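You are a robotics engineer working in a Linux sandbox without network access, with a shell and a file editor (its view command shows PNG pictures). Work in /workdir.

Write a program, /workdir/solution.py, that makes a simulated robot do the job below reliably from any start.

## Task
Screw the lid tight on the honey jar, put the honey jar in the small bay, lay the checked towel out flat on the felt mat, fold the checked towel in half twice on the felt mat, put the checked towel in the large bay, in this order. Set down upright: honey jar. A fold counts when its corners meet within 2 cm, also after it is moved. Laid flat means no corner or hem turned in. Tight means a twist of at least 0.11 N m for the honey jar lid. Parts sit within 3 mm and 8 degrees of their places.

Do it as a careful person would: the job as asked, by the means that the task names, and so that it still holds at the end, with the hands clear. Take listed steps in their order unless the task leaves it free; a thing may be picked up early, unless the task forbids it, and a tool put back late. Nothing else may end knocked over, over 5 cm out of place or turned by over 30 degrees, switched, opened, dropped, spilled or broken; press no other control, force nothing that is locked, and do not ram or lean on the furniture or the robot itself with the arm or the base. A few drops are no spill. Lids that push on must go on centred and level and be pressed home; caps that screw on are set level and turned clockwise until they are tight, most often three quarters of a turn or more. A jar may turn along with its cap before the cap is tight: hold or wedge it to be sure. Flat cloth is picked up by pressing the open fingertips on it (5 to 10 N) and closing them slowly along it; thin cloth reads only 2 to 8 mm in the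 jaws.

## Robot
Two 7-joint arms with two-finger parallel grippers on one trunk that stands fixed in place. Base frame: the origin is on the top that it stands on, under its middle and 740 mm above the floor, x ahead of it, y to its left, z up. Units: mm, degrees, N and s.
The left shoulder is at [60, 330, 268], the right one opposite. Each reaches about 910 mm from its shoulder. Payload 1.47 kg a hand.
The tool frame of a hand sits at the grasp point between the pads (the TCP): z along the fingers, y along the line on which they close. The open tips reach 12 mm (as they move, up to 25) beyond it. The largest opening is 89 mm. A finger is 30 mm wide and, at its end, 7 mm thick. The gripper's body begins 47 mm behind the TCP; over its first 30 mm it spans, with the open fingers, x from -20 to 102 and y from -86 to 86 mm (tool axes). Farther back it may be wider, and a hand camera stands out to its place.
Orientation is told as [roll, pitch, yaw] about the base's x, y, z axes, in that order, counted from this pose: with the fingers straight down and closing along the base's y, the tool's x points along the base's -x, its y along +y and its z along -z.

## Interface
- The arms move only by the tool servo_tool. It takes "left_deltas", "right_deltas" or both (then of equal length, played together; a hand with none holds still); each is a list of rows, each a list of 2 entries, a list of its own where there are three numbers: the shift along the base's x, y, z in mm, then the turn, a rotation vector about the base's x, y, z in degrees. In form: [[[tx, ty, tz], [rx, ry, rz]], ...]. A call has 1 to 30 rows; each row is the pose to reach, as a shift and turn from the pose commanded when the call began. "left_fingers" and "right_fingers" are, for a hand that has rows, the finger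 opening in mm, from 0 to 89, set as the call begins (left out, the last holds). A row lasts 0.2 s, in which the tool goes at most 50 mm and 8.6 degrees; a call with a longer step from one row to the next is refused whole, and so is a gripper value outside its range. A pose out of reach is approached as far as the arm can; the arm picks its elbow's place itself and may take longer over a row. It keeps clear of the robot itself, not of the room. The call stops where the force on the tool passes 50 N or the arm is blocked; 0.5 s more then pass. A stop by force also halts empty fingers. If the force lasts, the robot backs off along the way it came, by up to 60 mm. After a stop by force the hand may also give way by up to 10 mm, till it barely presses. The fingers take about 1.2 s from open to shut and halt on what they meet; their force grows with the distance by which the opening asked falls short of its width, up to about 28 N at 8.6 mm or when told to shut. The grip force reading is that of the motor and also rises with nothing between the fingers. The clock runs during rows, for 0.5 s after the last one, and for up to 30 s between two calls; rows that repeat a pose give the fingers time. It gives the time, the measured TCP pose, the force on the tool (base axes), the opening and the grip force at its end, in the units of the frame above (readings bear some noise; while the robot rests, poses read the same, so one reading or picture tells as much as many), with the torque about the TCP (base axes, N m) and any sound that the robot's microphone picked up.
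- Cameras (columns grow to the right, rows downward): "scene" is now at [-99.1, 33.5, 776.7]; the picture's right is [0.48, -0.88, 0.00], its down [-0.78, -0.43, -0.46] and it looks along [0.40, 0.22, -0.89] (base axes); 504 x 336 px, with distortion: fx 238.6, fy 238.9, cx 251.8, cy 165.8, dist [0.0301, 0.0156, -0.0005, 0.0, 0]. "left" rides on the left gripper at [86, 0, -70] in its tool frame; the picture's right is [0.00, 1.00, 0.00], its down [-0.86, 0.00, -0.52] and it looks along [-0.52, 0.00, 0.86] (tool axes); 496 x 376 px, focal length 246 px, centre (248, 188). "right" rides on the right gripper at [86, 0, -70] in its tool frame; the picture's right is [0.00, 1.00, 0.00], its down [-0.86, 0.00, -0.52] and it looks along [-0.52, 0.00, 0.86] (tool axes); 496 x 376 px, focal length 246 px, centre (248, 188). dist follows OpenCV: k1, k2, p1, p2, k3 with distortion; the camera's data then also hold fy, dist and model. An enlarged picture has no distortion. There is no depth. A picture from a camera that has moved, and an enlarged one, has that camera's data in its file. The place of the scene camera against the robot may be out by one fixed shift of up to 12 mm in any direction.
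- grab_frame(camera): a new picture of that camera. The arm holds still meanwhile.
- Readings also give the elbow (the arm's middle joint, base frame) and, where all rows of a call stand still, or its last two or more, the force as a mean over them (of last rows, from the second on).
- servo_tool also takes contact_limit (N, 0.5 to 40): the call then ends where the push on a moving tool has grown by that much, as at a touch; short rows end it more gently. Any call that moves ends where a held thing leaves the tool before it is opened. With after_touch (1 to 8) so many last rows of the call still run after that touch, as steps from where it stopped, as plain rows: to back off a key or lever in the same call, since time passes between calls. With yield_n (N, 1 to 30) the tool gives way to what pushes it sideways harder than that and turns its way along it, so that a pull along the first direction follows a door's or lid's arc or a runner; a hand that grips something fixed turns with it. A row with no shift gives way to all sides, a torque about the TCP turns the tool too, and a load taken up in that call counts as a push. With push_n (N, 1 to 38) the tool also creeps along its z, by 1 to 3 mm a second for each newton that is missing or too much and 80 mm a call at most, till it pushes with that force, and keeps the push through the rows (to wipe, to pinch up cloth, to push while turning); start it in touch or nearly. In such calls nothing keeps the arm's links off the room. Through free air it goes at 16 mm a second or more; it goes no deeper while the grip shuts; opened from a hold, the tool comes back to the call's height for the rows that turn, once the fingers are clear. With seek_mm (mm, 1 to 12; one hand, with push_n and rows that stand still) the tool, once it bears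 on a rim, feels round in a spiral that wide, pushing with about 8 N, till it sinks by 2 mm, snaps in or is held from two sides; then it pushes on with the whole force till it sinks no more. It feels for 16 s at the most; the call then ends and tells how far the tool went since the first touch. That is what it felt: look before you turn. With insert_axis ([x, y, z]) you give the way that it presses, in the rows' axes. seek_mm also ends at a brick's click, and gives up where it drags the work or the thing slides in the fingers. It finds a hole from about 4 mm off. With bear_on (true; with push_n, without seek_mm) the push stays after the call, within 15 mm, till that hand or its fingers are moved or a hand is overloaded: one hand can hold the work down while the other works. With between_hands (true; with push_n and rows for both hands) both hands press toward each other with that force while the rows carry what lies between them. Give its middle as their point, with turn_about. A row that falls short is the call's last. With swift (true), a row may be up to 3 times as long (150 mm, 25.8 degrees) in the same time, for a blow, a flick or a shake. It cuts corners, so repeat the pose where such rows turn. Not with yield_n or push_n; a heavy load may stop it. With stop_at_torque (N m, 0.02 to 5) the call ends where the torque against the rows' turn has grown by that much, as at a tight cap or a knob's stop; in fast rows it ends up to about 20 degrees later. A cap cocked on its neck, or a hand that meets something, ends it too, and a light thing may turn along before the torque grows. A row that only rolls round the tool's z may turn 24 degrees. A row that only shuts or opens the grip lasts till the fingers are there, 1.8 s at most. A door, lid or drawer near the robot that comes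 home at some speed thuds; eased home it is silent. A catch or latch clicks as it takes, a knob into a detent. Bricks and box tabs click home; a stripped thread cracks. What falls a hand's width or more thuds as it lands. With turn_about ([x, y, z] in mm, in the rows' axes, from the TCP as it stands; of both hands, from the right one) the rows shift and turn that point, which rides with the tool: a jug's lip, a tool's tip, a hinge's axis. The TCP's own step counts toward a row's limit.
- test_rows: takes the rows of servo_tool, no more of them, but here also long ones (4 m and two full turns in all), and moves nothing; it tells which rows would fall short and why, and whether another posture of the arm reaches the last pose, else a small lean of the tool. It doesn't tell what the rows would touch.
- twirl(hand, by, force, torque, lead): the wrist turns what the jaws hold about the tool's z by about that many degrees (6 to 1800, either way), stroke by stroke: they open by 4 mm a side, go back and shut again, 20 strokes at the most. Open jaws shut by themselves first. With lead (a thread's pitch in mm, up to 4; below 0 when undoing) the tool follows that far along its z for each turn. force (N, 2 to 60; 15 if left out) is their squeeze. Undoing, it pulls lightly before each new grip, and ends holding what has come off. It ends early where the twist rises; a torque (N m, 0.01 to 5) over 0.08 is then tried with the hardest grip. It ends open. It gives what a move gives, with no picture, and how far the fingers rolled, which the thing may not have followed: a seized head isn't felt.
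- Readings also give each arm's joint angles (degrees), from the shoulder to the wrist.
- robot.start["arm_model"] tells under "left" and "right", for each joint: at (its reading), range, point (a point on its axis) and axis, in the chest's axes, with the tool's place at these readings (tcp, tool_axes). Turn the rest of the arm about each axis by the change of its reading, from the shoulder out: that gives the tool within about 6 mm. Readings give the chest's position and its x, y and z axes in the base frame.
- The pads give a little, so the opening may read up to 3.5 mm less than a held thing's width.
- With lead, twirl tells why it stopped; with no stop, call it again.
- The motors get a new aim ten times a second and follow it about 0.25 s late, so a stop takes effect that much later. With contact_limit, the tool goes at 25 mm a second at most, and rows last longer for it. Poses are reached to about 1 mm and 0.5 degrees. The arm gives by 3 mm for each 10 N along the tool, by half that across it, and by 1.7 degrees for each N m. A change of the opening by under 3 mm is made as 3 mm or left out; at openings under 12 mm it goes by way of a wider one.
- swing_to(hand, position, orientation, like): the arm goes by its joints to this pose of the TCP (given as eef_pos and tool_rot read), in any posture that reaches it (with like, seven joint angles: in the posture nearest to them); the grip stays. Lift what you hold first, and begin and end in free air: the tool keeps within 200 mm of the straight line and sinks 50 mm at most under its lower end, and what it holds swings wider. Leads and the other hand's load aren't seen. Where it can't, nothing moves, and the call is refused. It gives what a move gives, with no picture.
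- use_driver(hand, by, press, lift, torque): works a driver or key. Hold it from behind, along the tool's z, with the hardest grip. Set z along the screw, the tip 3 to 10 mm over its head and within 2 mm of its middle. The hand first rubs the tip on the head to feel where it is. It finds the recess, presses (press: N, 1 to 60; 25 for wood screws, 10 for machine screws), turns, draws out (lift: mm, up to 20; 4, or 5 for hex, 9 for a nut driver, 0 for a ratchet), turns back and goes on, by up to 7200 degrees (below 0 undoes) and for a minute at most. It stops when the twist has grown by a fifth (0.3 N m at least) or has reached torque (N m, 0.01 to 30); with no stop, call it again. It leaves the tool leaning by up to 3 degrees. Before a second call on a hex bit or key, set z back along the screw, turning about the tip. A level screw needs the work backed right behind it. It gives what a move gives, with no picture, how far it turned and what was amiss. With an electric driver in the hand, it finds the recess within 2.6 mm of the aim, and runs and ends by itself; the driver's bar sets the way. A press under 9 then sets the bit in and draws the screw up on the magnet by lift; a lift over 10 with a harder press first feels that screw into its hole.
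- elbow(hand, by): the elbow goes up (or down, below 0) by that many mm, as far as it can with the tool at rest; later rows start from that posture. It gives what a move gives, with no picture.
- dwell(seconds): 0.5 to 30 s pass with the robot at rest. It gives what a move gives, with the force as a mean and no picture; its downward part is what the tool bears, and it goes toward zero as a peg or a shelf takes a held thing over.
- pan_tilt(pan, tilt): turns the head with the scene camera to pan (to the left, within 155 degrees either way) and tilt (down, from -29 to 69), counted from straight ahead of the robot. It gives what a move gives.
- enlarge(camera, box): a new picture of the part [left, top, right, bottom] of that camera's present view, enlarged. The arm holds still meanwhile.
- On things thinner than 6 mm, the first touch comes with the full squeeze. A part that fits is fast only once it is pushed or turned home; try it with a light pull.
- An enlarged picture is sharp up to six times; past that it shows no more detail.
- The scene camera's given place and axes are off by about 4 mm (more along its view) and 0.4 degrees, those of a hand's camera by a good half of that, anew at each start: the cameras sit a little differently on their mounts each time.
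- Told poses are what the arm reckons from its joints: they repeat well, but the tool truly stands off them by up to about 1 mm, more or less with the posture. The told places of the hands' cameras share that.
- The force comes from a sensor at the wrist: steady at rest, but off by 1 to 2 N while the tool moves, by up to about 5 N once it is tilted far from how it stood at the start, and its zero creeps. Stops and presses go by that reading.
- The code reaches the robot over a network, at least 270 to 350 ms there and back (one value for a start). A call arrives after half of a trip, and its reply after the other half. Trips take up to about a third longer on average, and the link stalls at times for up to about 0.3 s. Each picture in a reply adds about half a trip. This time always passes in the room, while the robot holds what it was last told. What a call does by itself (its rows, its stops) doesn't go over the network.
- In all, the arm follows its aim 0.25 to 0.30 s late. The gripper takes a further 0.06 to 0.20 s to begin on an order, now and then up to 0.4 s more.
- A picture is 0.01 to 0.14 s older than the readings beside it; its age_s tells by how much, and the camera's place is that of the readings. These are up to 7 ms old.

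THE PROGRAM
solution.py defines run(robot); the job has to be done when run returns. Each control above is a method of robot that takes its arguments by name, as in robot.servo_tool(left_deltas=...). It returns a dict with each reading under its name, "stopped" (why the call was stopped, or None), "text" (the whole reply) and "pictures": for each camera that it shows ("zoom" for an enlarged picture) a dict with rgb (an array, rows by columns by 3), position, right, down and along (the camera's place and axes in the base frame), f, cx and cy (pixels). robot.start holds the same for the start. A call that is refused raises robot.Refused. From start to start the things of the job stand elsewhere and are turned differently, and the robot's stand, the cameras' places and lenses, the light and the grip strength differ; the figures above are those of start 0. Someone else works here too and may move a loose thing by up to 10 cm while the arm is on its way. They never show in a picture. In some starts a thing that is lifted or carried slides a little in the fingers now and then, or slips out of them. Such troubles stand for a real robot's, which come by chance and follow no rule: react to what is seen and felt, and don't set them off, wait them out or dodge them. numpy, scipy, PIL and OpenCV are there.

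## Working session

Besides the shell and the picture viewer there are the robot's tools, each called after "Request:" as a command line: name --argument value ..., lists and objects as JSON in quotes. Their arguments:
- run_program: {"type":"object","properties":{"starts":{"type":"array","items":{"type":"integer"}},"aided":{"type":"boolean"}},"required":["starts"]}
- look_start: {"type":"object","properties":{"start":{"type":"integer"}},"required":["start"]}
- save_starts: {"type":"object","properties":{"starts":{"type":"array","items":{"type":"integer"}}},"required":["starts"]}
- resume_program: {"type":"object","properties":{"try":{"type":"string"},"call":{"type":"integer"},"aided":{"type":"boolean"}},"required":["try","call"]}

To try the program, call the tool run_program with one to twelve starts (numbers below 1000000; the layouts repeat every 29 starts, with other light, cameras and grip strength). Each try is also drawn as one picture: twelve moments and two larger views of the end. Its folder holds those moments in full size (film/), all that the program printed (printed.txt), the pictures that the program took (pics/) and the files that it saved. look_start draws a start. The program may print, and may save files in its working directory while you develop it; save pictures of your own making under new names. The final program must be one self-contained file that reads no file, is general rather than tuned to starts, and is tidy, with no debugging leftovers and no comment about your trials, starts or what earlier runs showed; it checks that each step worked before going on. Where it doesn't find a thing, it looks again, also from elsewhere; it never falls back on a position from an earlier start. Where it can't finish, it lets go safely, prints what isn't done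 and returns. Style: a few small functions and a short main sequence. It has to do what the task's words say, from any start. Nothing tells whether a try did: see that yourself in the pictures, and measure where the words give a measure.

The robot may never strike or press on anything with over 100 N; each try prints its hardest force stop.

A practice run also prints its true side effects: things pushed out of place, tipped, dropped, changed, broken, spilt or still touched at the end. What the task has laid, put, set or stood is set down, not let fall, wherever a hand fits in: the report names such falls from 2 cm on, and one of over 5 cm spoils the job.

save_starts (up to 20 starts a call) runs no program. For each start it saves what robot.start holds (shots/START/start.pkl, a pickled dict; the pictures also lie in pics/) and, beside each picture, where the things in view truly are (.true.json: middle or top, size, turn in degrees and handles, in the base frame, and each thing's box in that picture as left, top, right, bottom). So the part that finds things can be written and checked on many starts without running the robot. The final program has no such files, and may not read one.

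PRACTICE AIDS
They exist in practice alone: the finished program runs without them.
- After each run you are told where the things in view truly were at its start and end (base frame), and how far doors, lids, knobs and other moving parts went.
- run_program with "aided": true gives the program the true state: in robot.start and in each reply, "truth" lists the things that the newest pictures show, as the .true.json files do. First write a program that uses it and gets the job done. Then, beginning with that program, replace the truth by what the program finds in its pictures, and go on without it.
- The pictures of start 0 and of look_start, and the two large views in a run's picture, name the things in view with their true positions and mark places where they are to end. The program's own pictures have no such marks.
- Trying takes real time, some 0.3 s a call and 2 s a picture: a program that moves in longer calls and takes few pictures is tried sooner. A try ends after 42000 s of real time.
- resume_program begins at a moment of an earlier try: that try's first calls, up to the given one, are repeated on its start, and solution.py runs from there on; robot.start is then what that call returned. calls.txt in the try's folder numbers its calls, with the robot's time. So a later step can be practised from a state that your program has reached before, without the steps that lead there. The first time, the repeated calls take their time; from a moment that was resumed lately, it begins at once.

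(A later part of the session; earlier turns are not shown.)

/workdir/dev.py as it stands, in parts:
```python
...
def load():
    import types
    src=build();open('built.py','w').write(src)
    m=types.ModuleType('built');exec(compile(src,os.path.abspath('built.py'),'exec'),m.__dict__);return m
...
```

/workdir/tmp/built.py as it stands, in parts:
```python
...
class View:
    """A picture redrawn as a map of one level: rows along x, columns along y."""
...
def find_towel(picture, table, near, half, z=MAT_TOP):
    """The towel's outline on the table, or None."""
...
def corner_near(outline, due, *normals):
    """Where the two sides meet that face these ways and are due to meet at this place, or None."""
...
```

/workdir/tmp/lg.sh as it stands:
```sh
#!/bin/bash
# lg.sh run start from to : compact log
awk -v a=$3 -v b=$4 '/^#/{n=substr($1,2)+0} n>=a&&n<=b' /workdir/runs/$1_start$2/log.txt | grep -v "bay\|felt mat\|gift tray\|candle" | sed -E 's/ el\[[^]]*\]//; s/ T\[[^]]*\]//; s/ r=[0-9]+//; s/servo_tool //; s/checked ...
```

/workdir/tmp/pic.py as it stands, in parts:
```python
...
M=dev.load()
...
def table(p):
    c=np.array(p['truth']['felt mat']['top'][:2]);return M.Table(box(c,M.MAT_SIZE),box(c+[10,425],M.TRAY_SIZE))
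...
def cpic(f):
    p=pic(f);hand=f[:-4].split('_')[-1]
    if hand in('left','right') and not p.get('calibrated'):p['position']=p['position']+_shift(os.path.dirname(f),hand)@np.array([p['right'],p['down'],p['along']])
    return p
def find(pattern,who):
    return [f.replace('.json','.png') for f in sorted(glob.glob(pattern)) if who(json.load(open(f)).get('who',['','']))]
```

View /workdir/tmp/m.png

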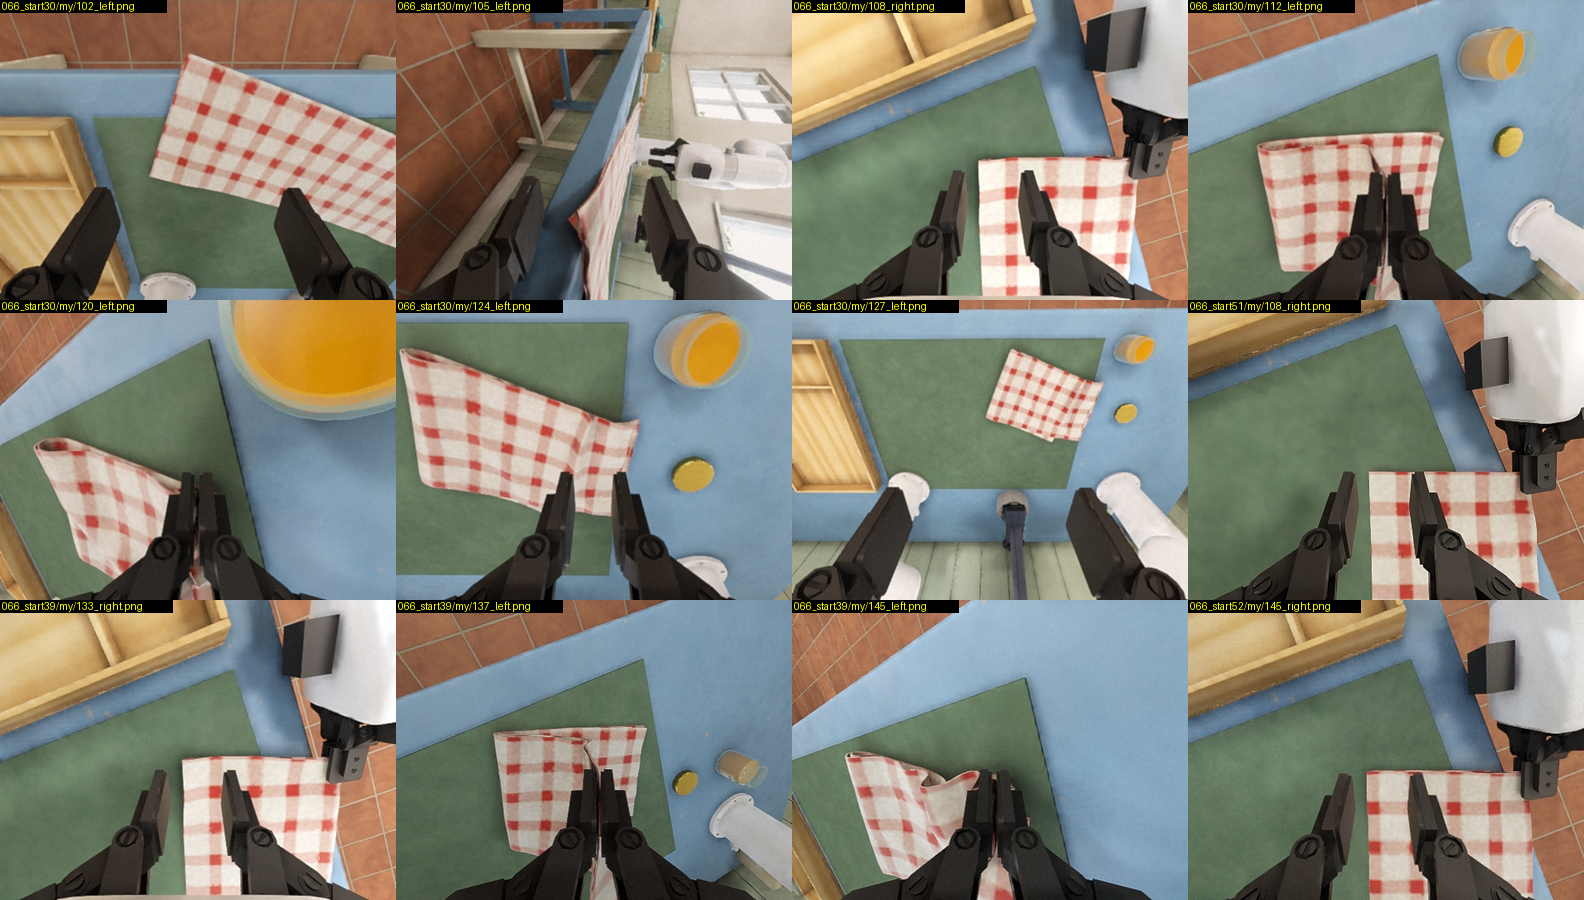

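```bash
cd /workdir; cat > tmp/c1.py <<'E'
from pic import *
import re
ims=[]
for f in find('/workdir/runs/066_start*/my/*_left.json',lambda w:w[0]=='look' and w[1]=='fold_across'):
    p=cpic(f);t=table(p);t.brink=t.mat.centre[0]+260
    C=np.array(p['truth']['checked towel']['own_corners']);C=C[C[:,1]>100];due=C[:,:2].mean(0)
    o=M.find_towel(p,t,due-40*(M.OUTWARD+M.ALONG),130,5)
    print(f[14:26],C.round().tolist(),M.corner_near(o[o[:,0]<t.brink-6],due,M.OUTWARD,M.ALONG),o[:,0].max()-t.brink)
    v=M.View(p,due-40*(M.OUTWARD+M.ALONG),130,5);im=np.uint8(v.rgb)[...,::-1].copy()
    for q in o:im[tuple(np.int32(q-v.origin))]=(0,255,255)
    ims.append(im[::-1,::-1])
cv2.imwrite('/workdir/tmp/m.png',np.hstack(ims[:5]))
E
cd tmp; python3 c1.py; cd ..; python3 - <<'E'
import json,glob
for s in range(29):
    T={}
    for f in glob.glob(f'/workdir/shots/{s}/**/*.true.json',recursive=True):
        j=json.load(open(f));j=j if isinstance(j,list) else j.get('things',j)
        for t in j:T[t['name']]=t
    print(s,[int(x) for x in T['felt mat']['top'][:2]],[int(x) for x in T['honey jar']['centre'][:2]] if 'honey jar' in T else None,end=' | ')
E
bash tmp/lg.sh 066 49 149 152 | cut -c1-300; grep -A1 "^#15[01] " runs/066_start49/log.txt | cut -c1-200
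```

```text
066_start30/ [[544.0, 271.0, -3.0], [541.0, 275.0, -7.0]] [532.8 275.1] 2.8220649582999613
066_start31/ [[542.0, 274.0, 5.0], [554.0, 276.0, 7.0]] [527.4 282. ] 4.322064958299961
066_start32/ [[598.0, 327.0, -8.0], [601.0, 321.0, 2.0]] [577.2 334.4] 3.8220649582999613
066_start36/ [[546.0, 270.0, -2.0], [541.0, 274.0, -3.0]] [537.8 270.8] 3.8220649582999613
066_start39/ [[549.0, 273.0, -6.0], [547.0, 276.0, -8.0]] [527.1 281. ] 3.3220649582999613
066_start43/ [[595.0, 325.0, 2.0], [596.0, 325.0, 4.0]] [580.4 329.9] 2.8220649582999613
066_start47/ [[596.0, 325.0, 5.0], [591.0, 330.0, -4.0]] [580.3 331.4] 0.8220649582999613
066_start49/ [[600.0, 273.0, -3.0], [601.0, 270.0, -2.0]] [577.  282.2] 3.8220649582999613
066_start51/ [[595.0, 345.0, 3.0], [593.0, 345.0, -5.0]] [581.5 347.7] 2.3220649582999613
066_start52/ [[544.0, 344.0, -5.0], [545.0, 342.0, 0.0]] [530.5 347.3] 2.8220649582999613
0 [265, 210] [308, -256] | 1 [265, 110] [455, -221] | 2 [265, 110] [203, -225] | 3 [315, 160] [442, -174] | 4 [315, 160] [177, -198] | 5 [315, 160] [412, -234] | 6 [315, 160] [435, -250] | 7 [265, 110] [369, -211] | 8 [265, 110] [231, -226] | 9 [315, 160] [185, -224] | 10 [265, 110] [233, -311] | 11 [315, 160] [330, -217] | 12 [265, 110] [387, -280] | 13 [265, 110] [424, -225] | 14 [315, 160] [337, -204] | 15 [315, 160] [161, -212] | 16 [215, 110] [323, -274] | 17 [265, 110] [342, -207] | 18 [315, 160] [448, -187] | 19 [315, 160] [324, -243] | 20 [315, 110] [362, -256] | 21 [215, 110] [207, -347] | 
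#149 t=297.4 grab_frame clamp_packet<fold_and_stow camera=left >>> clamp 3.2 
#150 t=303.1 carry<clamp_packet   l [407.3 -82.2 314.4] [ 0 0 164] F[ 0. 0.4 -0.4] w=3.2/26.8 j7=31  * [[460,-106,98],[453,-66,135],[460,-77,132],[458,-98,77]] open=0.06 top=338  l [201.3 515.2 341.1] [ 0 0 90] F[ 0.4 0.6 -0.4] w=3.2/26.9 j7=-128  ! the left forearm leant on something,up to 67 N  ! 
#152 t=314.5 carry<let_go   l [321. 60.8 84.1] [ 0 0 90] F[ 0.5 1.1 -0.1] w=3.2/27.1 j7=-76  * [[297,-7,4],[352,18,4],[349,12,6],[332,9,4]] open=0.11 top=108 
#150 t=303.1 r=3415 servo_tool carry<clamp_packet 
      l [407.3 -82.2 314.4] [  0   0 164] F[ 0.   0.4 -0.4] T[-0.09, 0.0, -0.01] w=3.2/26.8 el[122 234 543] j7=31
--
#151 t=308.1 r=3483 swing_to lay_in_bay<fold_and_stow 
      l [201.3 515.2 341.1] [ 0  0 90] F[ 0.4  0.6 -0.4] T[-0.08, 0.05, 0.0] w=3.2/26.9 el[-114  247  495] j7=-128Traceback (most recent call last):
  File "<stdin>", line 7, in <module>
KeyError: 'felt mat'
```

View /workdir/tmp/m.png

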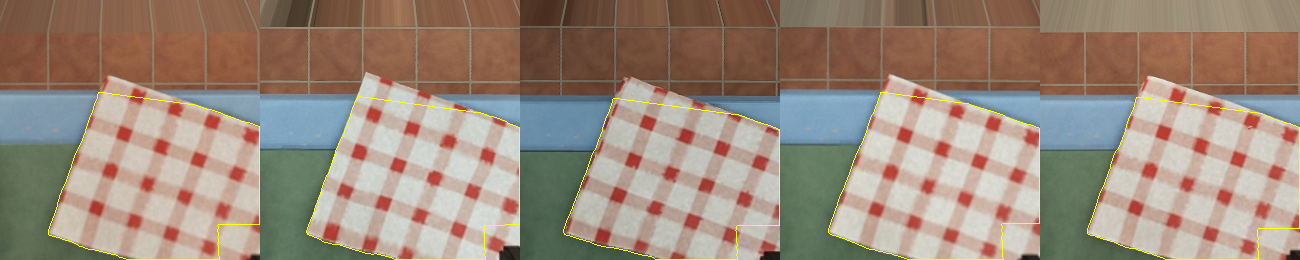

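```bash
cd /workdir && cp -r src tmp/src_066 && wc -l src/* && cat src/g_fold.py src/h_main.py
```

```text
  235 src/a_motion.py
  269 src/b_vision.py
   62 src/c_moves.py
  198 src/d_jar.py
  167 src/e_cloth.py
  150 src/f_towel.py
  202 src/g_fold.py
   41 src/h_main.py
 1324 total
# ---------------------------------------------------------------- folding and stowing the towel

STRIP_SIZE, PACKET_SIZE = (TOWEL_SIZE[0] / 2, TOWEL_SIZE[1]), (TOWEL_SIZE[0] / 2, TOWEL_SIZE[1] / 2)
STRIP_DEPTH, SKEW, JUT, CORNER_DEPTH = 147, 21, 25, 20
OUTWARD, ALONG = direction(-SKEW), direction(90 - SKEW)
CLAMP_OPENING, CLAMP_ASIDE = 70, 15


def see_side(rig, hand, table, near, outward, height, yaw, level=MAT_TOP):
    """The middle of the towel's side that faces outward, the way it truly faces, and the outline."""
    outline = find_towel(look(rig, hand, near, height, yaw), table, near, 1.3 * height + 40, level)
    if outline is None:
        raise Trouble("the towel was not where it had been")
    ends = [outline[np.argmax(outline @ (0.6 * outward + way * across(outward)))] for way in (1, -1)]
    middle, outward = sum(ends) / 2, across(unit(ends[1] - ends[0]))
    close = outline[(np.abs((outline - middle) @ across(outward)) < 25) & ((outline - middle) @ outward > -45)]
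    if not len(close):
        raise Trouble("the towel's side is not straight")
    print("side", ends)
    return middle + outward * np.median((close - middle) @ outward), outward, outline


def check_size(rig, table, size, name):
    outline = see_towel(rig, table)
    box = Box(outline)
    print(name, box.centre, box.size, area(outline) / box.size.prod())
    if not box.measures(np.add(size, 11), 19):
        raise Trouble(f"the {name} fold is not even")
    return box


def draw_strip(rig, table, crease, span, skew=0):
    """Draw the hanging halves in over the table's edge, until the left end of their crease lies at this place."""
    outward, first = direction(-skew), skew * VARIANT.get("first", 1)
    ways = lambda skew, *stages: {hand: [[*(xy - (hand == "right") * span * direction(90 - skew)), z] for xy, z in stages] for hand in HANDS}
    beyond = crease + outward * (table.brink + 20 + span * np.sin(np.radians(first)) - crease[0]) / outward[0]
    carry(rig, ways(first, (beyond, 180), (beyond, 50)), 90 - first - heading(tips(rig, "left") - tips(rig, "right")))
    carry(rig, ways(skew, (crease + 70 * outward, 30), (crease, MAT_TOP + 5)), first - skew, step=25)


def fold_lengthwise(rig, table, corners):
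    """Lift the towel by the middles of its short sides, so that the halves hang together, and lay it down again."""
    near = [table.brink, corners[1, 1][1]]
    table.brink = find_brink(look(rig, "left", np.subtract(near, [100, 0]), CLEAR_HEIGHT, 180), near)
    print("brink", table.brink)
    for hand in HANDS:
        middle, yaw = (corners[1, SIDE[hand]] + corners[-1, SIDE[hand]]) / 2, 180 + 90 * SIDE[hand]
        middle, outward, _ = see_side(rig, hand, table, middle, SIDE[hand] * LEFTWARD, 160, yaw)
        if not pinch(rig, hand, pinching(hand, middle - PAD_INSET * outward, across(outward), yaw)):
            raise Trouble("the towel's side could not be pinched")
    x, y, _ = between_tips(rig)
    span = hang_between(rig, [x, y, 180], span_of(rig) + 8) - 3
    if VARIANT.get("twice", 0):
        draw_strip(rig, table, np.array([table.edge - 200, y + span / 2]), span)
        carry_edge(rig, [[table.edge - 140, y, 180]], span)
    corner = np.array([table.brink + VARIANT.get("jut", JUT), min(table.mat.centre[1] + 165, 345)])
    draw_strip(rig, table, corner - STRIP_DEPTH * OUTWARD - PAD_INSET * ALONG, span, SKEW)
    ends = {hand: tips(rig, hand)[:2] for hand in HANDS}
    release(rig, HANDS, VARIANT.get("loose", 24))
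    return ends


def see_corner(picture, table, end, side):
    """The strip's corners at one end, given that end of its crease."""
    due = end + STRIP_DEPTH * OUTWARD + side * PAD_INSET * ALONG
    outline = find_towel(picture, table, due - 40 * (OUTWARD + side * ALONG), 130, MAT_TOP + 2)
    seen = None if outline is None else corner_near(outline[outline[:, 0] < table.brink - 6], due, OUTWARD, side * ALONG)
    print("corner", side, due, seen)
    return due if seen is None else seen


def edgewise(point, tilt, turn):
    """The pose of the left hand that points to the right, camera outward, with the inner corner of its fingers here."""
    pose = np.array([0, 0, 0, *(tilt * direction(180 - turn)), 180 - turn])
    return pose + np.append(point - tool_axes(pose) @ [-FINGER_HALF_WIDTH, 0, FINGER_REACH], [0, 0, 0])


def clamp_corners(rig, table, corner):
    """Take the jutting corners flat between the left pads."""
    beside = lambda out, back, z: edgewise([table.brink + out, corner[1] - VARIANT.get("deep", CORNER_DEPTH) + back, z], 75, 12)
    rig.go("left", beside(45, 15, 90), beside(40, 15, 0), fingers=60)
    rig.go("left", beside(3, 0, 0), contact_limit=3, may_stop=True)
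    rig.picture("left")
    rig.grip(["left"], 0)
    pose = rig.pose("left")
    rig.pinched["left"] = np.array([(np.append(corner, 0) - pose[:3]) @ tool_axes(pose)[:, 0], 0, FINGER_REACH])
    print("corners", corner, rig.width("left"), rig.pinched["left"])


def take_pleat(rig, end):
    """Close the right hand on the pleat that stands where the left one held the crease."""
    lean = np.clip((radius("right", end) - 660) / 4.5, 20, 40)
    low = leaning(end - 8 * ALONG, -ALONG, lean, 180 + heading(ALONG), VARIANT.get("pleat", 8))
    rig.go("right", rig.pose("right") + [0, 0, 40, 0, 0, 0], placed(low, z=low[2] + 60), fingers=VARIANT.get("wide", 34), turn=8.5)
    rig.picture("right")
    rig.go("right", low, step=20)
    rig.grip(["right"], 0)
    rig.pinched["right"] = TIP_MIDDLE
    print("pleat", rig.width("right"))


def fold_across(rig, table, ends):
    """Carry the strip's left end over to its right end."""
    near = ends["left"] + STRIP_DEPTH * OUTWARD
    corner = see_corner(look(rig, "left", near - [60, 0], CLEAR_HEIGHT + 20, 180), table, ends["left"], 1)
    clamp_corners(rig, table, corner)
    take_pleat(rig, ends["left"])
    check_pinches(rig)
    poses, starts = {hand: rig.pose(hand) for hand in HANDS}, {hand: tips(rig, hand)[:2] for hand in HANDS}
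    depth = (corner - starts["left"]) @ ALONG
    goals = {"left": ends["right"] + STRIP_DEPTH * OUTWARD + (depth - PAD_INSET) * ALONG, "right": ends["right"]}

    def pose_at(hand, share, z, turn):
        turn = turn if hand == "left" else min(2 * share, 1) * (12 - np.linalg.norm(poses[hand][3:5]))
        turned = swivel(poses[hand], poses[hand][:3], poses[hand][:3], [*(turn * OUTWARD), 0])
        return tips_at(turned, starts[hand] + share * (goals[hand] - starts[hand]), z, rig.pinched[hand])

    def carry_end(*stages):
        rig.move({hand: [pose_at(hand, *stage) for stage in stages] for hand in HANDS}, step=22, turn=6)
        check_pinches(rig)

    apex = VARIANT.get("apex", 175)
    carry_end((0.04, 50, 5), (0.25, 0.8 * apex, 35), (0.5, apex, 55), (0.75, 0.75 * apex, 55))
    goals["left"] = see_corner(dict(rig.picture("left"), fingers=[]), table, ends["right"], -1) + depth * ALONG
    carry_end((0.92, 60, 55), (1, 20, 55))
    slip_off(rig, ["right"])
    rig.go("right", np.array([300, -330, 170, 0, 0, 230]))
    park(rig, "right")
    rig.go("left", pose_at("left", 1, 10, VARIANT.get("flip", 115)), step=10, turn=4)
    rig.picture("left")
    slip_off(rig, ["left"], 35)
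    rig.go("left", reach("left", [*goals["left"], CLEAR_HEIGHT], 180))
    rig.picture("left")
    packet = check_size(rig, table, PACKET_SIZE, "second")
    return packet


def pinch_from_near(rig, low, opening=PINCH_OPENING):
    """Pinch with the right hand, which comes in from the robot's side, past the left one."""
    if np.linalg.norm(low[:3] - rig.pose("right")[:3]) > 100:
        travel(rig, "right", low + [-60, -120, 120, 0, 0, 0])
        rig.go("right", low + [-25, 0, 75, 0, 0, 0], fingers=opening)
    return pinch(rig, "right", low, opening)


def scooping(xy, outward, z):
    """The slanted pose, open toward the cloth, in which the lower finger ends at this place and height."""
    pose = np.array([0, 0, 0, *(52 * across(outward)), 90 + heading(outward)])
    axes = tool_axes(pose)
    finger = [0, np.sign(axes[:2, 1] @ outward) * (CLAMP_OPENING / 2 + 7), FINGER_REACH - 7]
    return pose + np.append([*xy, z] - axes @ finger, [0, 0, 0])


def pinch_crease_end(rig, corner, outward):
    """Pinch the packet's corner where all its layers join."""
    inward = across(outward) * -1
    for opening in VARIANT.get("openings", (32, 44, 56)):
        low = leaning(corner + 9 * inward - (opening / 2 - 8) * outward, -inward, 22, 360 + heading(inward))
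        if pinch_from_near(rig, low, opening):
            return
    raise Trouble("the folded towel's corner could not be pinched")


def clamp_packet(rig, table, packet):
    """Take all four layers flat between the left pads, while the right hand raises the crease by one end."""
    crease, outward, outline = see_side(rig, "left", table, packet.at(0, packet.size[1] / 2 - 20), LEFTWARD, 170, 180, 9)
    spot = crease - CLAMP_ASIDE * across(outward)
    rig.go("left", scooping(spot + 70 * outward, outward, 90), fingers=CLAMP_OPENING)
    pinch_crease_end(rig, tip_of(outline, 0.8 * outward + across(outward))[0], outward)
    pinched = rig.pose("right")
    rig.go("right", pinched + [*(-10 * outward), 46, 0, 0, 0], step=20)
    check_pinches(rig)
    rig.go("left", scooping(spot + 30 * outward, outward, MAT_TOP + 10))
    rig.picture("left")
    rig.go("left", *(scooping(spot - inset * outward, outward, MAT_TOP + 3) for inset in (-15, VARIANT.get("depth", 32))), step=12)
    rig.go("right", placed(pinched, z=pinched[2] + 5), step=15)
    slip_off(rig, ["right"])
    rig.go("right", rig.pose("right") + [-30, -150, 50, 0, 0, 0])
    park(rig, "right")
    rig.grip(["left"], 0)
    rig.picture("left")
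    rig.pinched["left"] = TIP_MIDDLE
    print("clamp", rig.width("left"))
    start = tips(rig, "left")[:2]
    carry(rig, {"left": [[*(start - inset * outward), z] for inset, z in ((10, 90), (60, 190), (80, 290))]}, step=30)


def lay_in_bay(rig, tray):
    """Lay the hanging towel in the large bay, drawing it over the near wall, which keeps its layers together."""
    wall, turn = -TRAY_SIZE[0] / 2, VARIANT.get("turn", -90)
    path = [[*tray.at(wall + ahead, CLAMP_ASIDE * turn / 90), z]
            for ahead, z in ((-30, 275), (-30, 220), (10, 208), (70, 168), (180, 70), (240, 20))]
    yaw = 180 + turn + heading(tray.axes[0])
    rig.swing("left", holding("left", path[0], yaw, TIP_MIDDLE))
    rig.call("dwell", seconds=1.5)
    rig.picture("left")
    rig.go("left", *(holding("left", point, yaw, TIP_MIDDLE) for point in path[1:]), step=20)
    check_pinches(rig)
    rig.picture("left")
    slip_off(rig, ["left"])
    look(rig, "left", tray.at(LARGE_BAY + 80, 0), 240, 180)
    print("laid")
# ---------------------------------------------------------------- the job

def let_go(rig):
    """Put down whatever the hands hold, and raise them."""
    for hand in list(rig.taken):
        if holds_jar(rig, hand):
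            withdraw(rig, hand)
            start, here = rig.taken[hand], rig.pose(hand)
            rig.go(hand, placed(here, z=165), placed(start, [400, (here[1] + start[1]) / 2], 165), placed(start, z=165))
            set_down(rig, hand, "jar", start)
    rig.taken.clear()
    for hand in [hand for hand in rig.pinched if rig.width(hand) < 0.7]:
        release(rig, [hand])
        park(rig, hand)
    if len(rig.pinched) == 2:
        carry_edge(rig, [[LANE, 60, 300], [LANE, 60, 60]], max(span_of(rig) - 40, 130))
    for hand in rig.pinched if len(rig.pinched) == 1 else []:
        park(rig, OTHER[hand])
        carry(rig, {hand: [[*tips(rig, hand)[:2], 330], [LANE, 60, 450], [LANE, 60, 60]]})
    if rig.pinched:
        release(rig, list(rig.pinched))
    for hand in HANDS:
        open_up(rig, hand)


def keep_trying(rig, tries, step, *args):
    """Do a step; after trouble let go and begin it anew."""
    for left in reversed(range(tries)):
        try:
            return step(rig, *args)
        except Trouble as trouble:
            print(f"{step.__name__}: {trouble}")
            let_go(rig)
            if not left:
                raise


def fold_and_stow(rig, table):
    ends = fold_lengthwise(rig, table, spread(rig, table))
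    clamp_packet(rig, table, fold_across(rig, table, ends))
    lay_in_bay(rig, table.tray)
```

```bash
cd /workdir && cat src/a_motion.py src/e_cloth.py src/c_moves.py
```

```text
"""Close the honey jar, stow it, then spread, fold and stow the checked towel."""
import cv2
import numpy as np
from scipy.spatial.transform import Rotation

HANDS = ("left", "right")
OTHER = {"left": "right", "right": "left"}
SIDE = {"left": 1, "right": -1}
SHOULDER = {hand: np.array([60.0, 330.0 * SIDE[hand], 268.0]) for hand in HANDS}
UPPER_ARM, FOREARM, WRIST_OFFSET, HAND_LENGTH = 297.6, 351.0, 76.0, 247.0
FINGER_REACH, FINGER_HALF_WIDTH = 24.5, 15.0
FINGERS_DOWN = np.diag([-1.0, 1.0, -1.0])
AHEAD, LEFTWARD = np.eye(2)
OPEN = 89
PEDESTALS = [(SHOULDER[hand][:2], 67, 0, 340) for hand in HANDS] + [(np.array([15.0, 0.0]), 85, 0, 340)]
FINGER_IN_VIEW = np.array([[0, 376], [0, 325], [55, 305], [118, 216], [158, 216], [170, 275], [145, 376]])
FINGER_END_IN_VIEW = np.array([[102, 270], [126, 233], [139.5, 233], [145.5, 236], [155, 275]])

LID_WIDTH, LID_HEIGHT, LID_ON_JAR, JAR_HEIGHT = 49.0, 12.0, 65.5, 62.0
TOWEL_SIZE = (325.0, 452.0)
LAYER, RIM = 1.5, 2.5
MAT_SIZE, MAT_TOP = (410.0, 550.0), 3.0
TRAY_SIZE, TRAY_HEIGHT, TRAY_FLOOR = (400.0, 244.0), 40.0, 6.0
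TRAY_DIVIDER, SMALL_BAY, LARGE_BAY = 107.0, 152.0, -45.0


class Trouble(Exception):
    """A step did not work."""


# ---------------------------------------------------------------- poses
# A pose is [x, y, z, tilt about x, tilt about y, yaw]: the hand points down,
# turns by the yaw, and is then tilted by that rotation vector.

def unit(v):
    return np.asarray(v, float) / max(np.linalg.norm(v), 1e-9)


def heading(v):
    return np.degrees(np.arctan2(v[1], v[0]))


def direction(angle):
    return np.array([np.cos(np.radians(angle)), np.sin(np.radians(angle))])


def bearing(hand, point):
    return heading(np.asarray(point[:2]) - SHOULDER[hand][:2])


def radius(hand, point):
    return np.linalg.norm(np.asarray(point[:2]) - SHOULDER[hand][:2])


def rotation(pose):
    tilt = Rotation.from_rotvec([pose[3], pose[4], 0], degrees=True)
    return tilt * Rotation.from_euler("z", pose[5], degrees=True)


def tool_axes(pose):
    return rotation(pose).as_matrix() @ FINGERS_DOWN


def as_pose(point, turn, about):
    """The pose for this rotation, with the yaw counted nearest to `about`."""
    up = turn.apply([0, 0, 1])
    tilt = Rotation.from_rotvec(unit(np.cross([0, 0, 1], up)) * np.arccos(np.clip(up[2], -1, 1)))
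    yaw = heading((tilt.inv() * turn).apply([1, 0, 0]))
    return np.array([*point, *tilt.as_rotvec(degrees=True)[:2], about + (yaw - about + 180) % 360 - 180])


def swivel(pose, pivot, target, turn=(0, 0, 0)):
    """The pose turned about the pivot by a rotation vector, and shifted so that the pivot comes to the target."""
    spin = Rotation.from_rotvec(turn, degrees=True)
    return as_pose(target + spin.apply(pose[:3] - pivot), spin * rotation(pose), pose[5] + turn[2])


def placed(pose, xy=None, z=None):
    """The pose moved to another place or height, turned as before."""
    pose = np.array(pose, float)
    if xy is not None:
        pose[:2] = xy[:2]
    if z is not None:
        pose[2] = z
    return pose


def across(v):
    return np.array([-v[1], v[0]])


def yaw_along(line, about):
    """The yaw nearest to `about` at which the fingers close across the line."""
    return about + (heading(line) - about + 90) % 180 - 90


def reach(hand, point, yaw, axis=None, lean=0):
    """A pose at the point, tilted about the axis no further from `lean` than the arm needs.

    The wrist must be neither too near the shoulder nor too far from it, and the
    elbow must stay ahead of the wall behind the robot.
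    """
    out = np.append(direction(bearing(hand, point)), 0)
    axis = np.array([out[1], -out[0], 0]) if axis is None else np.append(axis[:2], 0)
    angles = np.arange(-60.0, 61.0)
    along = Rotation.from_rotvec(np.outer(angles, axis), degrees=True).apply([0, 0, -1])
    offset = out - (along @ out)[:, None] * along
    offset /= np.linalg.norm(offset, axis=1, keepdims=True)
    wrist = np.asarray(point) - HAND_LENGTH * along - WRIST_OFFSET * offset - SHOULDER[hand]
    span, level = np.linalg.norm(wrist, axis=1), np.hypot(wrist[:, 0], wrist[:, 1])
    bend = np.arccos(np.clip((UPPER_ARM**2 + span**2 - FOREARM**2) / (2 * UPPER_ARM * span), -1, 1))
    rise = np.arctan2(wrist[:, 2], level) + bend
    elbow_x = SHOULDER[hand][0] + UPPER_ARM * np.cos(rise) * wrist[:, 0] / np.maximum(level, 1)
    strain = np.maximum(0, 165 - span) + np.maximum(0, span - 620) + np.maximum(0, -55 - elbow_x)
    strain += np.maximum(0, 100 - wrist @ out)
    angle = angles[np.argmin(strain + 0.05 * np.abs(angles - lean))]
    return np.array([*point, *(angle * axis[:2]), yaw], float)


def touching_point(pose):
    """Where on the finger ends, in the tool's axes, a hand in this pose bears on the table."""
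    slant = np.clip(tool_axes(pose)[2, 0] / 0.3, -1, 1)
    return np.array([-0.6 * FINGER_HALF_WIDTH * slant, 0, FINGER_REACH])


def tip_offset(pose, point=None):
    """From the TCP to that point of the finger ends, taken at their lowest height."""
    axes = tool_axes(pose)
    offset = axes @ (touching_point(pose) if point is None else point)
    offset[2] = FINGER_REACH * axes[2, 2] - FINGER_HALF_WIDTH * abs(axes[2, 0])
    return offset


def tips_at(pose, xy, z, point=None):
    """The pose shifted so that the finger ends come to this place and height."""
    return np.append(np.append(xy, z) - tip_offset(pose, point), pose[3:])


def leaning(xy, toward, lean, yaw, z=MAT_TOP + LAYER):
    """The pose with the wrist leaning that way, in which the lower corners of the finger ends come to this place."""
    pose = np.array([0, 0, 0, *(lean * across(toward)), yaw], float)
    return tips_at(pose, xy, z, [-FINGER_HALF_WIDTH * np.sign(tool_axes(pose)[2, 0]), 0, FINGER_REACH])


# ---------------------------------------------------------------- the robot

class Rig:
    """The robot with its latest readings, moved by absolute poses."""

    def __init__(self, robot):
        self.robot = robot
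        self.state = dict(robot.start)
        self.taken = {}  # hand: the pose in which it took the jar or the lid
        self.pinched = {}  # hand: the point of its finger ends that holds the towel
        self.camera_shifts = {hand: [] for hand in HANDS}

    def call(self, name, **args):
        try:
            reply = getattr(self.robot, name)(**args)
        except self.robot.Refused as refusal:
            raise Trouble(f"{name} was refused: {refusal}")
        self.state.update(reply)
        return reply

    def read(self, hand, name):
        return np.array(self.state[f"{hand}_{name}"], float)

    def width(self, hand):
        return self.state[f"{hand}_gripper_width"]

    def pose(self, hand):
        point = self.read(hand, "eef_pos")
        wound = bearing(hand, point) + 180 + SIDE[hand] * self.read(hand, "joint angles")[6]
        return as_pose(point, Rotation.from_euler("xyz", self.read(hand, "tool_rot"), degrees=True), wound)

    def move(self, ways, fingers=None, step=45, turn=8, rest=0, may_stop=False, **options):
        """Take each hand through its list of poses, in step with the other."""
        rows = {hand: [self.pose(hand)] for hand in ways}
        for goals in zip(*ways.values()):
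            gaps = [goal - rows[hand][-1] for hand, goal in zip(ways, goals)]
            count = max(max(np.linalg.norm(g[:3]) / step, np.linalg.norm(g[3:]) / turn) for g in gaps)
            for hand, goal in zip(ways, goals):
                rows[hand] += list(np.linspace(rows[hand][-1], goal, int(count) + 2)[1:])
        for hand in ways:
            rows[hand] += rows[hand][-1:] * rest
        for first in range(0, len(next(iter(rows.values()))) - 1, 30):
            args = {f"{hand}_fingers": width for hand, width in (fingers or {}).items()}
            for hand in ways:
                base, *poses = rows[hand][first:first + 31]
                args[f"{hand}_deltas"] = [self.row(base, pose) for pose in poses]
            stopped = self.call("servo_tool", **args, **options)["stopped"]
            if stopped and not may_stop:
                raise Trouble(stopped)
            if stopped:
                return stopped
        return None

    @staticmethod
    def row(base, pose):
        turn = (rotation(pose) * rotation(base).inv()).as_rotvec(degrees=True)
        return [(pose[:3] - base[:3]).tolist(), turn.tolist()]

    def go(self, hand, *poses, fingers=None, **options):
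        return self.move({hand: poses}, None if fingers is None else {hand: fingers}, **options)

    def grip(self, hands, width, rows=1, **options):
        """Set the opening with the hands at rest."""
        for hand in hands:
            options[f"{hand}_deltas"] = [[[0, 0, 0], [0, 0, 0]]] * rows
            options[f"{hand}_fingers"] = width
        self.call("servo_tool", **options)

    def swing(self, hand, pose, like=None):
        """Go to the pose by the joints, ending with the elbow up unless told otherwise."""
        angle = bearing(hand, pose)
        like = like or [-SIDE[hand] * angle, 0, 0, 130, 0, 60, SIDE[hand] * (pose[5] - angle - 180)]
        reply = self.call("swing_to", hand=hand, position=pose[:3].tolist(), like=[float(a) for a in like],
                          orientation=rotation(pose).as_euler("xyz", degrees=True).tolist())
        if reply["stopped"]:
            raise Trouble(reply["stopped"])

    def picture(self, hand):
        """What the hand's camera sees, with the camera's place set right by the sight of the fingers."""
        picture = self.call("grab_frame", camera=hand)["pictures"][hand]
        shifts = self.camera_shifts[hand]
        if self.width(hand) > OPEN - 1.5 and len(shifts) < 5:
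            shifts.append(camera_shift(picture))
        error = np.median(shifts or [[0, 0, 0]], axis=0) @ np.array([picture[axis] for axis in ("right", "down", "along")])
        fingers = [FINGER_IN_VIEW, FINGER_IN_VIEW * [-1, 1] + [picture["rgb"].shape[1], 0]]
        return dict(picture, position=picture["position"] + error, fingers=fingers)

    def overview(self):
        """The table between the arms, as the head sees it."""
        self.call("pan_tilt", pan=0, tilt=60)
        return dict(self.call("enlarge", camera="scene", box=[156, 102, 348, 230])["pictures"]["zoom"], fingers=[])
# ---------------------------------------------------------------- handling cloth

PINCH_OPENING, PINCH_FORCE, PAD_INSET = 44, 7, 12
TIP_MIDDLE = np.array([0, 0, FINGER_REACH])
LANE = 320
VARIANT = {}


def see_towel(rig, table):
    """The outline of the whole towel, seen from high above the mat."""
    park(rig, "right")
    shifts = [(140, -40, 410, 180), (150, -200, 430, 170), (60, 60, 410, 200)]
    finder = lambda picture: find_towel(picture, table, table.mat.at(0, -100), 550)
    return search(rig, "left", "towel", finder, np.add(shifts, [*table.mat.centre, 0, 0]))


def see_tip(rig, hand, table, near, toward):
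    """Hover by the towel's furthest point that way until it is seen close to the hand; give the outline there."""
    for _ in range(5):
        spot = near + direction(bearing(hand, near)) * max(30, 290 - radius(hand, near))
        spot = np.maximum(spot * [1, SIDE[hand]], [230, -220]) * [1, SIDE[hand]]
        outline = find_towel(look(rig, hand, spot, 220), table, near, 190)
        tip = near - 110 * unit(toward) if outline is None else tip_of(outline, toward)[0]
        if np.linalg.norm(tip - near) < 75:
            return outline
        near = tip
    raise Trouble("no corner of the towel was found")


def holding(hand, point, yaw, pinched=None, axis=None):
    """A pose with the finger ends at the point, turned to the yaw as far as the wrist allows."""
    yaw = np.clip(yaw, bearing(hand, point) + 15, bearing(hand, point) + 345)
    return tips_at(reach(hand, np.add(point, [0, 0, FINGER_REACH]), yaw, axis), point[:2], point[2], pinched)


def pinching(hand, xy, closing, about=None):
    """The pose in which both finger ends lie on cloth at this place and close that way."""
    yaw = yaw_along(across(closing), bearing(hand, xy) + 180 if about is None else about)
    return holding(hand, [*xy, MAT_TOP + LAYER], yaw, axis=closing)


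def tips(rig, hand):
    pose = rig.pose(hand)
    return pose[:3] + tip_offset(pose, rig.pinched[hand])


def between_tips(rig):
    return (tips(rig, "left") + tips(rig, "right")) / 2


def span_of(rig):
    return np.linalg.norm(tips(rig, "left") - tips(rig, "right"))


def press(rig, hand, low, opening, force):
    """Come down from above with this opening and bear on the cloth."""
    if np.linalg.norm(low[:2] - rig.pose(hand)[:2]) > 200:
        travel(rig, hand, placed(low, z=CLEAR_HEIGHT))
    rig.go(hand, placed(low, z=low[2] + 75), fingers=opening)
    rig.go(hand, low, step=30)
    rig.grip([hand], opening, rows=3, push_n=force)


def rise(rig, hands, by):
    """Raise the hands, also past the stop that comes when cloth slides out of them."""
    goals = {hand: [rig.pose(hand) + [0, 0, by, 0, 0, 0]] for hand in hands}
    if rig.move(goals, step=25, may_stop=True):
        rig.move(goals, step=25, may_stop=True)


def nip(rig, hand):
    """Close the fingers along the cloth that they bear on; tell whether it then hangs on."""
    rig.grip([hand], 0, rows=2, push_n=PINCH_FORCE)
    rise(rig, [hand], 14)
    rig.pinched[hand] = touching_point(rig.pose(hand))
    if rig.width(hand) < 1.3:
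        release(rig, [hand])
    return hand in rig.pinched


def pinch(rig, hand, low, opening=PINCH_OPENING):
    press(rig, hand, low, opening, PINCH_FORCE)
    return nip(rig, hand)


def release(rig, hands, opening=PINCH_OPENING):
    rig.grip(hands, opening, rows=3)
    rise(rig, hands, 45)
    for hand in hands:
        rig.pinched.pop(hand, None)


def slip_off(rig, hands, by=75):
    """Open a little and draw the fingers back along themselves, so that the cloth stays as it lies."""
    rig.grip(hands, 22, rows=3)
    goals = {hand: [rig.pose(hand) - [*(by * tool_axes(rig.pose(hand))[:, 2]), 0, 0, 0]] for hand in hands}
    if rig.move(goals, step=20, may_stop=True):
        rig.move(goals, step=20, may_stop=True)
    for hand in hands:
        del rig.pinched[hand]


def pinch_tip(rig, hand, table, near, toward, ridge):
    """Take hold of the towel's furthest point that way.

    The fingers close along one of its sides, since cloth that is pushed on the bias
    shears instead of buckling; a narrow tip is taken across.
    """
    for attempt in range(4):
        near, sides = tip_of(see_tip(rig, hand, table, near, toward), toward)
        opening = PINCH_OPENING + 6 * attempt
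        closing, other = sorted(sides, key=lambda side: abs(side @ ridge))
        spot = near + closing * (opening / 2 + 9) + across(closing) * np.sign(across(closing) @ other) * PAD_INSET
        if closing @ other > 0.55 and attempt % 2 == 0:
            closing, spot = across(unit(closing + other)), near + 30 * unit(closing + other)
        if pinch(rig, hand, pinching(hand, spot, closing), opening):
            return
    raise Trouble("the towel's corner could not be pinched")


def check_pinches(rig):
    for hand in rig.pinched:
        if rig.width(hand) < 0.7:
            raise Trouble(f"the towel slipped from the {hand} hand")


def carry(rig, ways, turn=0, **options):
    """Take the finger ends of each hand through its points, turning the hands meanwhile."""
    poses = {}
    for hand, points in ways.items():
        corners = np.array([tips(rig, hand), *points], float)
        shares = np.linspace(0, 1, 3 * len(points) + 1)[1:]
        path = np.stack([np.interp(shares, np.linspace(0, 1, len(corners)), column) for column in corners.T], -1)
        yaw = rig.pose(hand)[5]
        poses[hand] = [holding(hand, point, yaw + turn * share, rig.pinched[hand]) for point, share in zip(path, shares)]
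    rig.move(poses, **options)
    check_pinches(rig)


def carry_edge(rig, middles, span, **options):
    """Carry the cloth with the hands side by side, the point between them passing through the middles."""
    turn = 90 - heading(tips(rig, "left") - tips(rig, "right"))
    ways = {hand: [np.add(middle, [0, SIDE[hand] * span / 2, 0]) for middle in middles] for hand in HANDS}
    carry(rig, ways, turn, **options)


def shift_pair(rig, middles, turn=0, **options):
    """Move both hands as one, the point between their finger ends passing through the middles."""
    shares = np.linspace(0, turn, len(middles) + 1)[1:]
    rig.move({hand: [swivel(rig.pose(hand), between_tips(rig), middle, [0, 0, share]) for middle, share in zip(middles, shares)]
              for hand in HANDS}, **options)
    check_pinches(rig)


def hang_between(rig, middle, most):
    """Lift the cloth with both hands and draw them apart until it is taut; tell how far apart they got."""
    carry_edge(rig, [middle], min(span_of(rig), most) - 12)
    more = np.array([0, (most - span_of(rig)) / 2, 0, 0, 0, 0])
    rig.move({hand: [rig.pose(hand) + SIDE[hand] * more] for hand in HANDS}, contact_limit=2.5, may_stop=True)
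    check_pinches(rig)
    print("span", span_of(rig))
    return span_of(rig)


def drop_end(rig, hand):
    carry(rig, {hand: [[*tips(rig, hand)[:2], 25]]})
    release(rig, [hand])
# ---------------------------------------------------------------- getting about

CLEAR_HEIGHT = 140


def withdraw(rig, hand):
    """Draw the hand back along its fingers until it is above the things on the table."""
    pose = rig.pose(hand)
    back = -tool_axes(pose)[:, 2]
    if pose[2] < CLEAR_HEIGHT - 10:
        rig.go(hand, pose + np.append(back * (CLEAR_HEIGHT - pose[2]) / max(back[2], 0.7), [0, 0, 0]))


def travel(rig, hand, pose):
    """Bring the empty hand, wide open, to a pose above the table."""
    withdraw(rig, hand)
    gap = pose - rig.pose(hand)
    if np.linalg.norm(gap[:3]) < 200 and np.linalg.norm(gap[3:]) < 50:
        rig.go(hand, pose, fingers=OPEN)
        return
    rig.swing(hand, pose)
    if rig.width(hand) < OPEN - 2:
        rig.grip([hand], OPEN)


def park(rig, hand):
    point = [340, 580 * SIDE[hand], 250]
    if np.linalg.norm(rig.pose(hand)[:3] - point) > 20:
        travel(rig, hand, reach(hand, point, bearing(hand, point) + 180))


def look(rig, hand, xy, z, yaw=None):
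    travel(rig, hand, reach(hand, [*xy[:2], z], bearing(hand, xy) + 180 if yaw is None else yaw))
    return rig.picture(hand)


def search(rig, hand, name, finder, viewpoints):
    """Look from one viewpoint after another until the finder sees the thing."""
    for x, y, z, yaw in viewpoints:
        found = finder(look(rig, hand, (x, y), z, yaw))
        if found is not None:
            return found
    raise Trouble(f"the {name} was not found")


def lower(rig, hand, pose, force):
    """Go gently to the pose or to the first touch, and tell the height reached."""
    rig.go(hand, pose, contact_limit=force, may_stop=True)
    return rig.pose(hand)[2]


def survey(rig):
    """Find the mat and the tray."""
    park(rig, "right")
    mat = search(rig, "left", "felt mat", find_mat,
                 [(440, 160, 430, 180), (400, 60, 430, 180), (460, 260, 430, 180), (330, 0, 430, 130)])
    return Table(mat, locate_tray(rig, mat.at(10, 425)))


def locate_tray(rig, near):
    shifts = [(120, 0, 400, 180), (160, -60, 430, 180), (60, 60, 400, 230), (100, -150, 430, 150)]
    return search(rig, "left", "tray", find_tray, np.add(shifts, [*near, 0, 0]))
```

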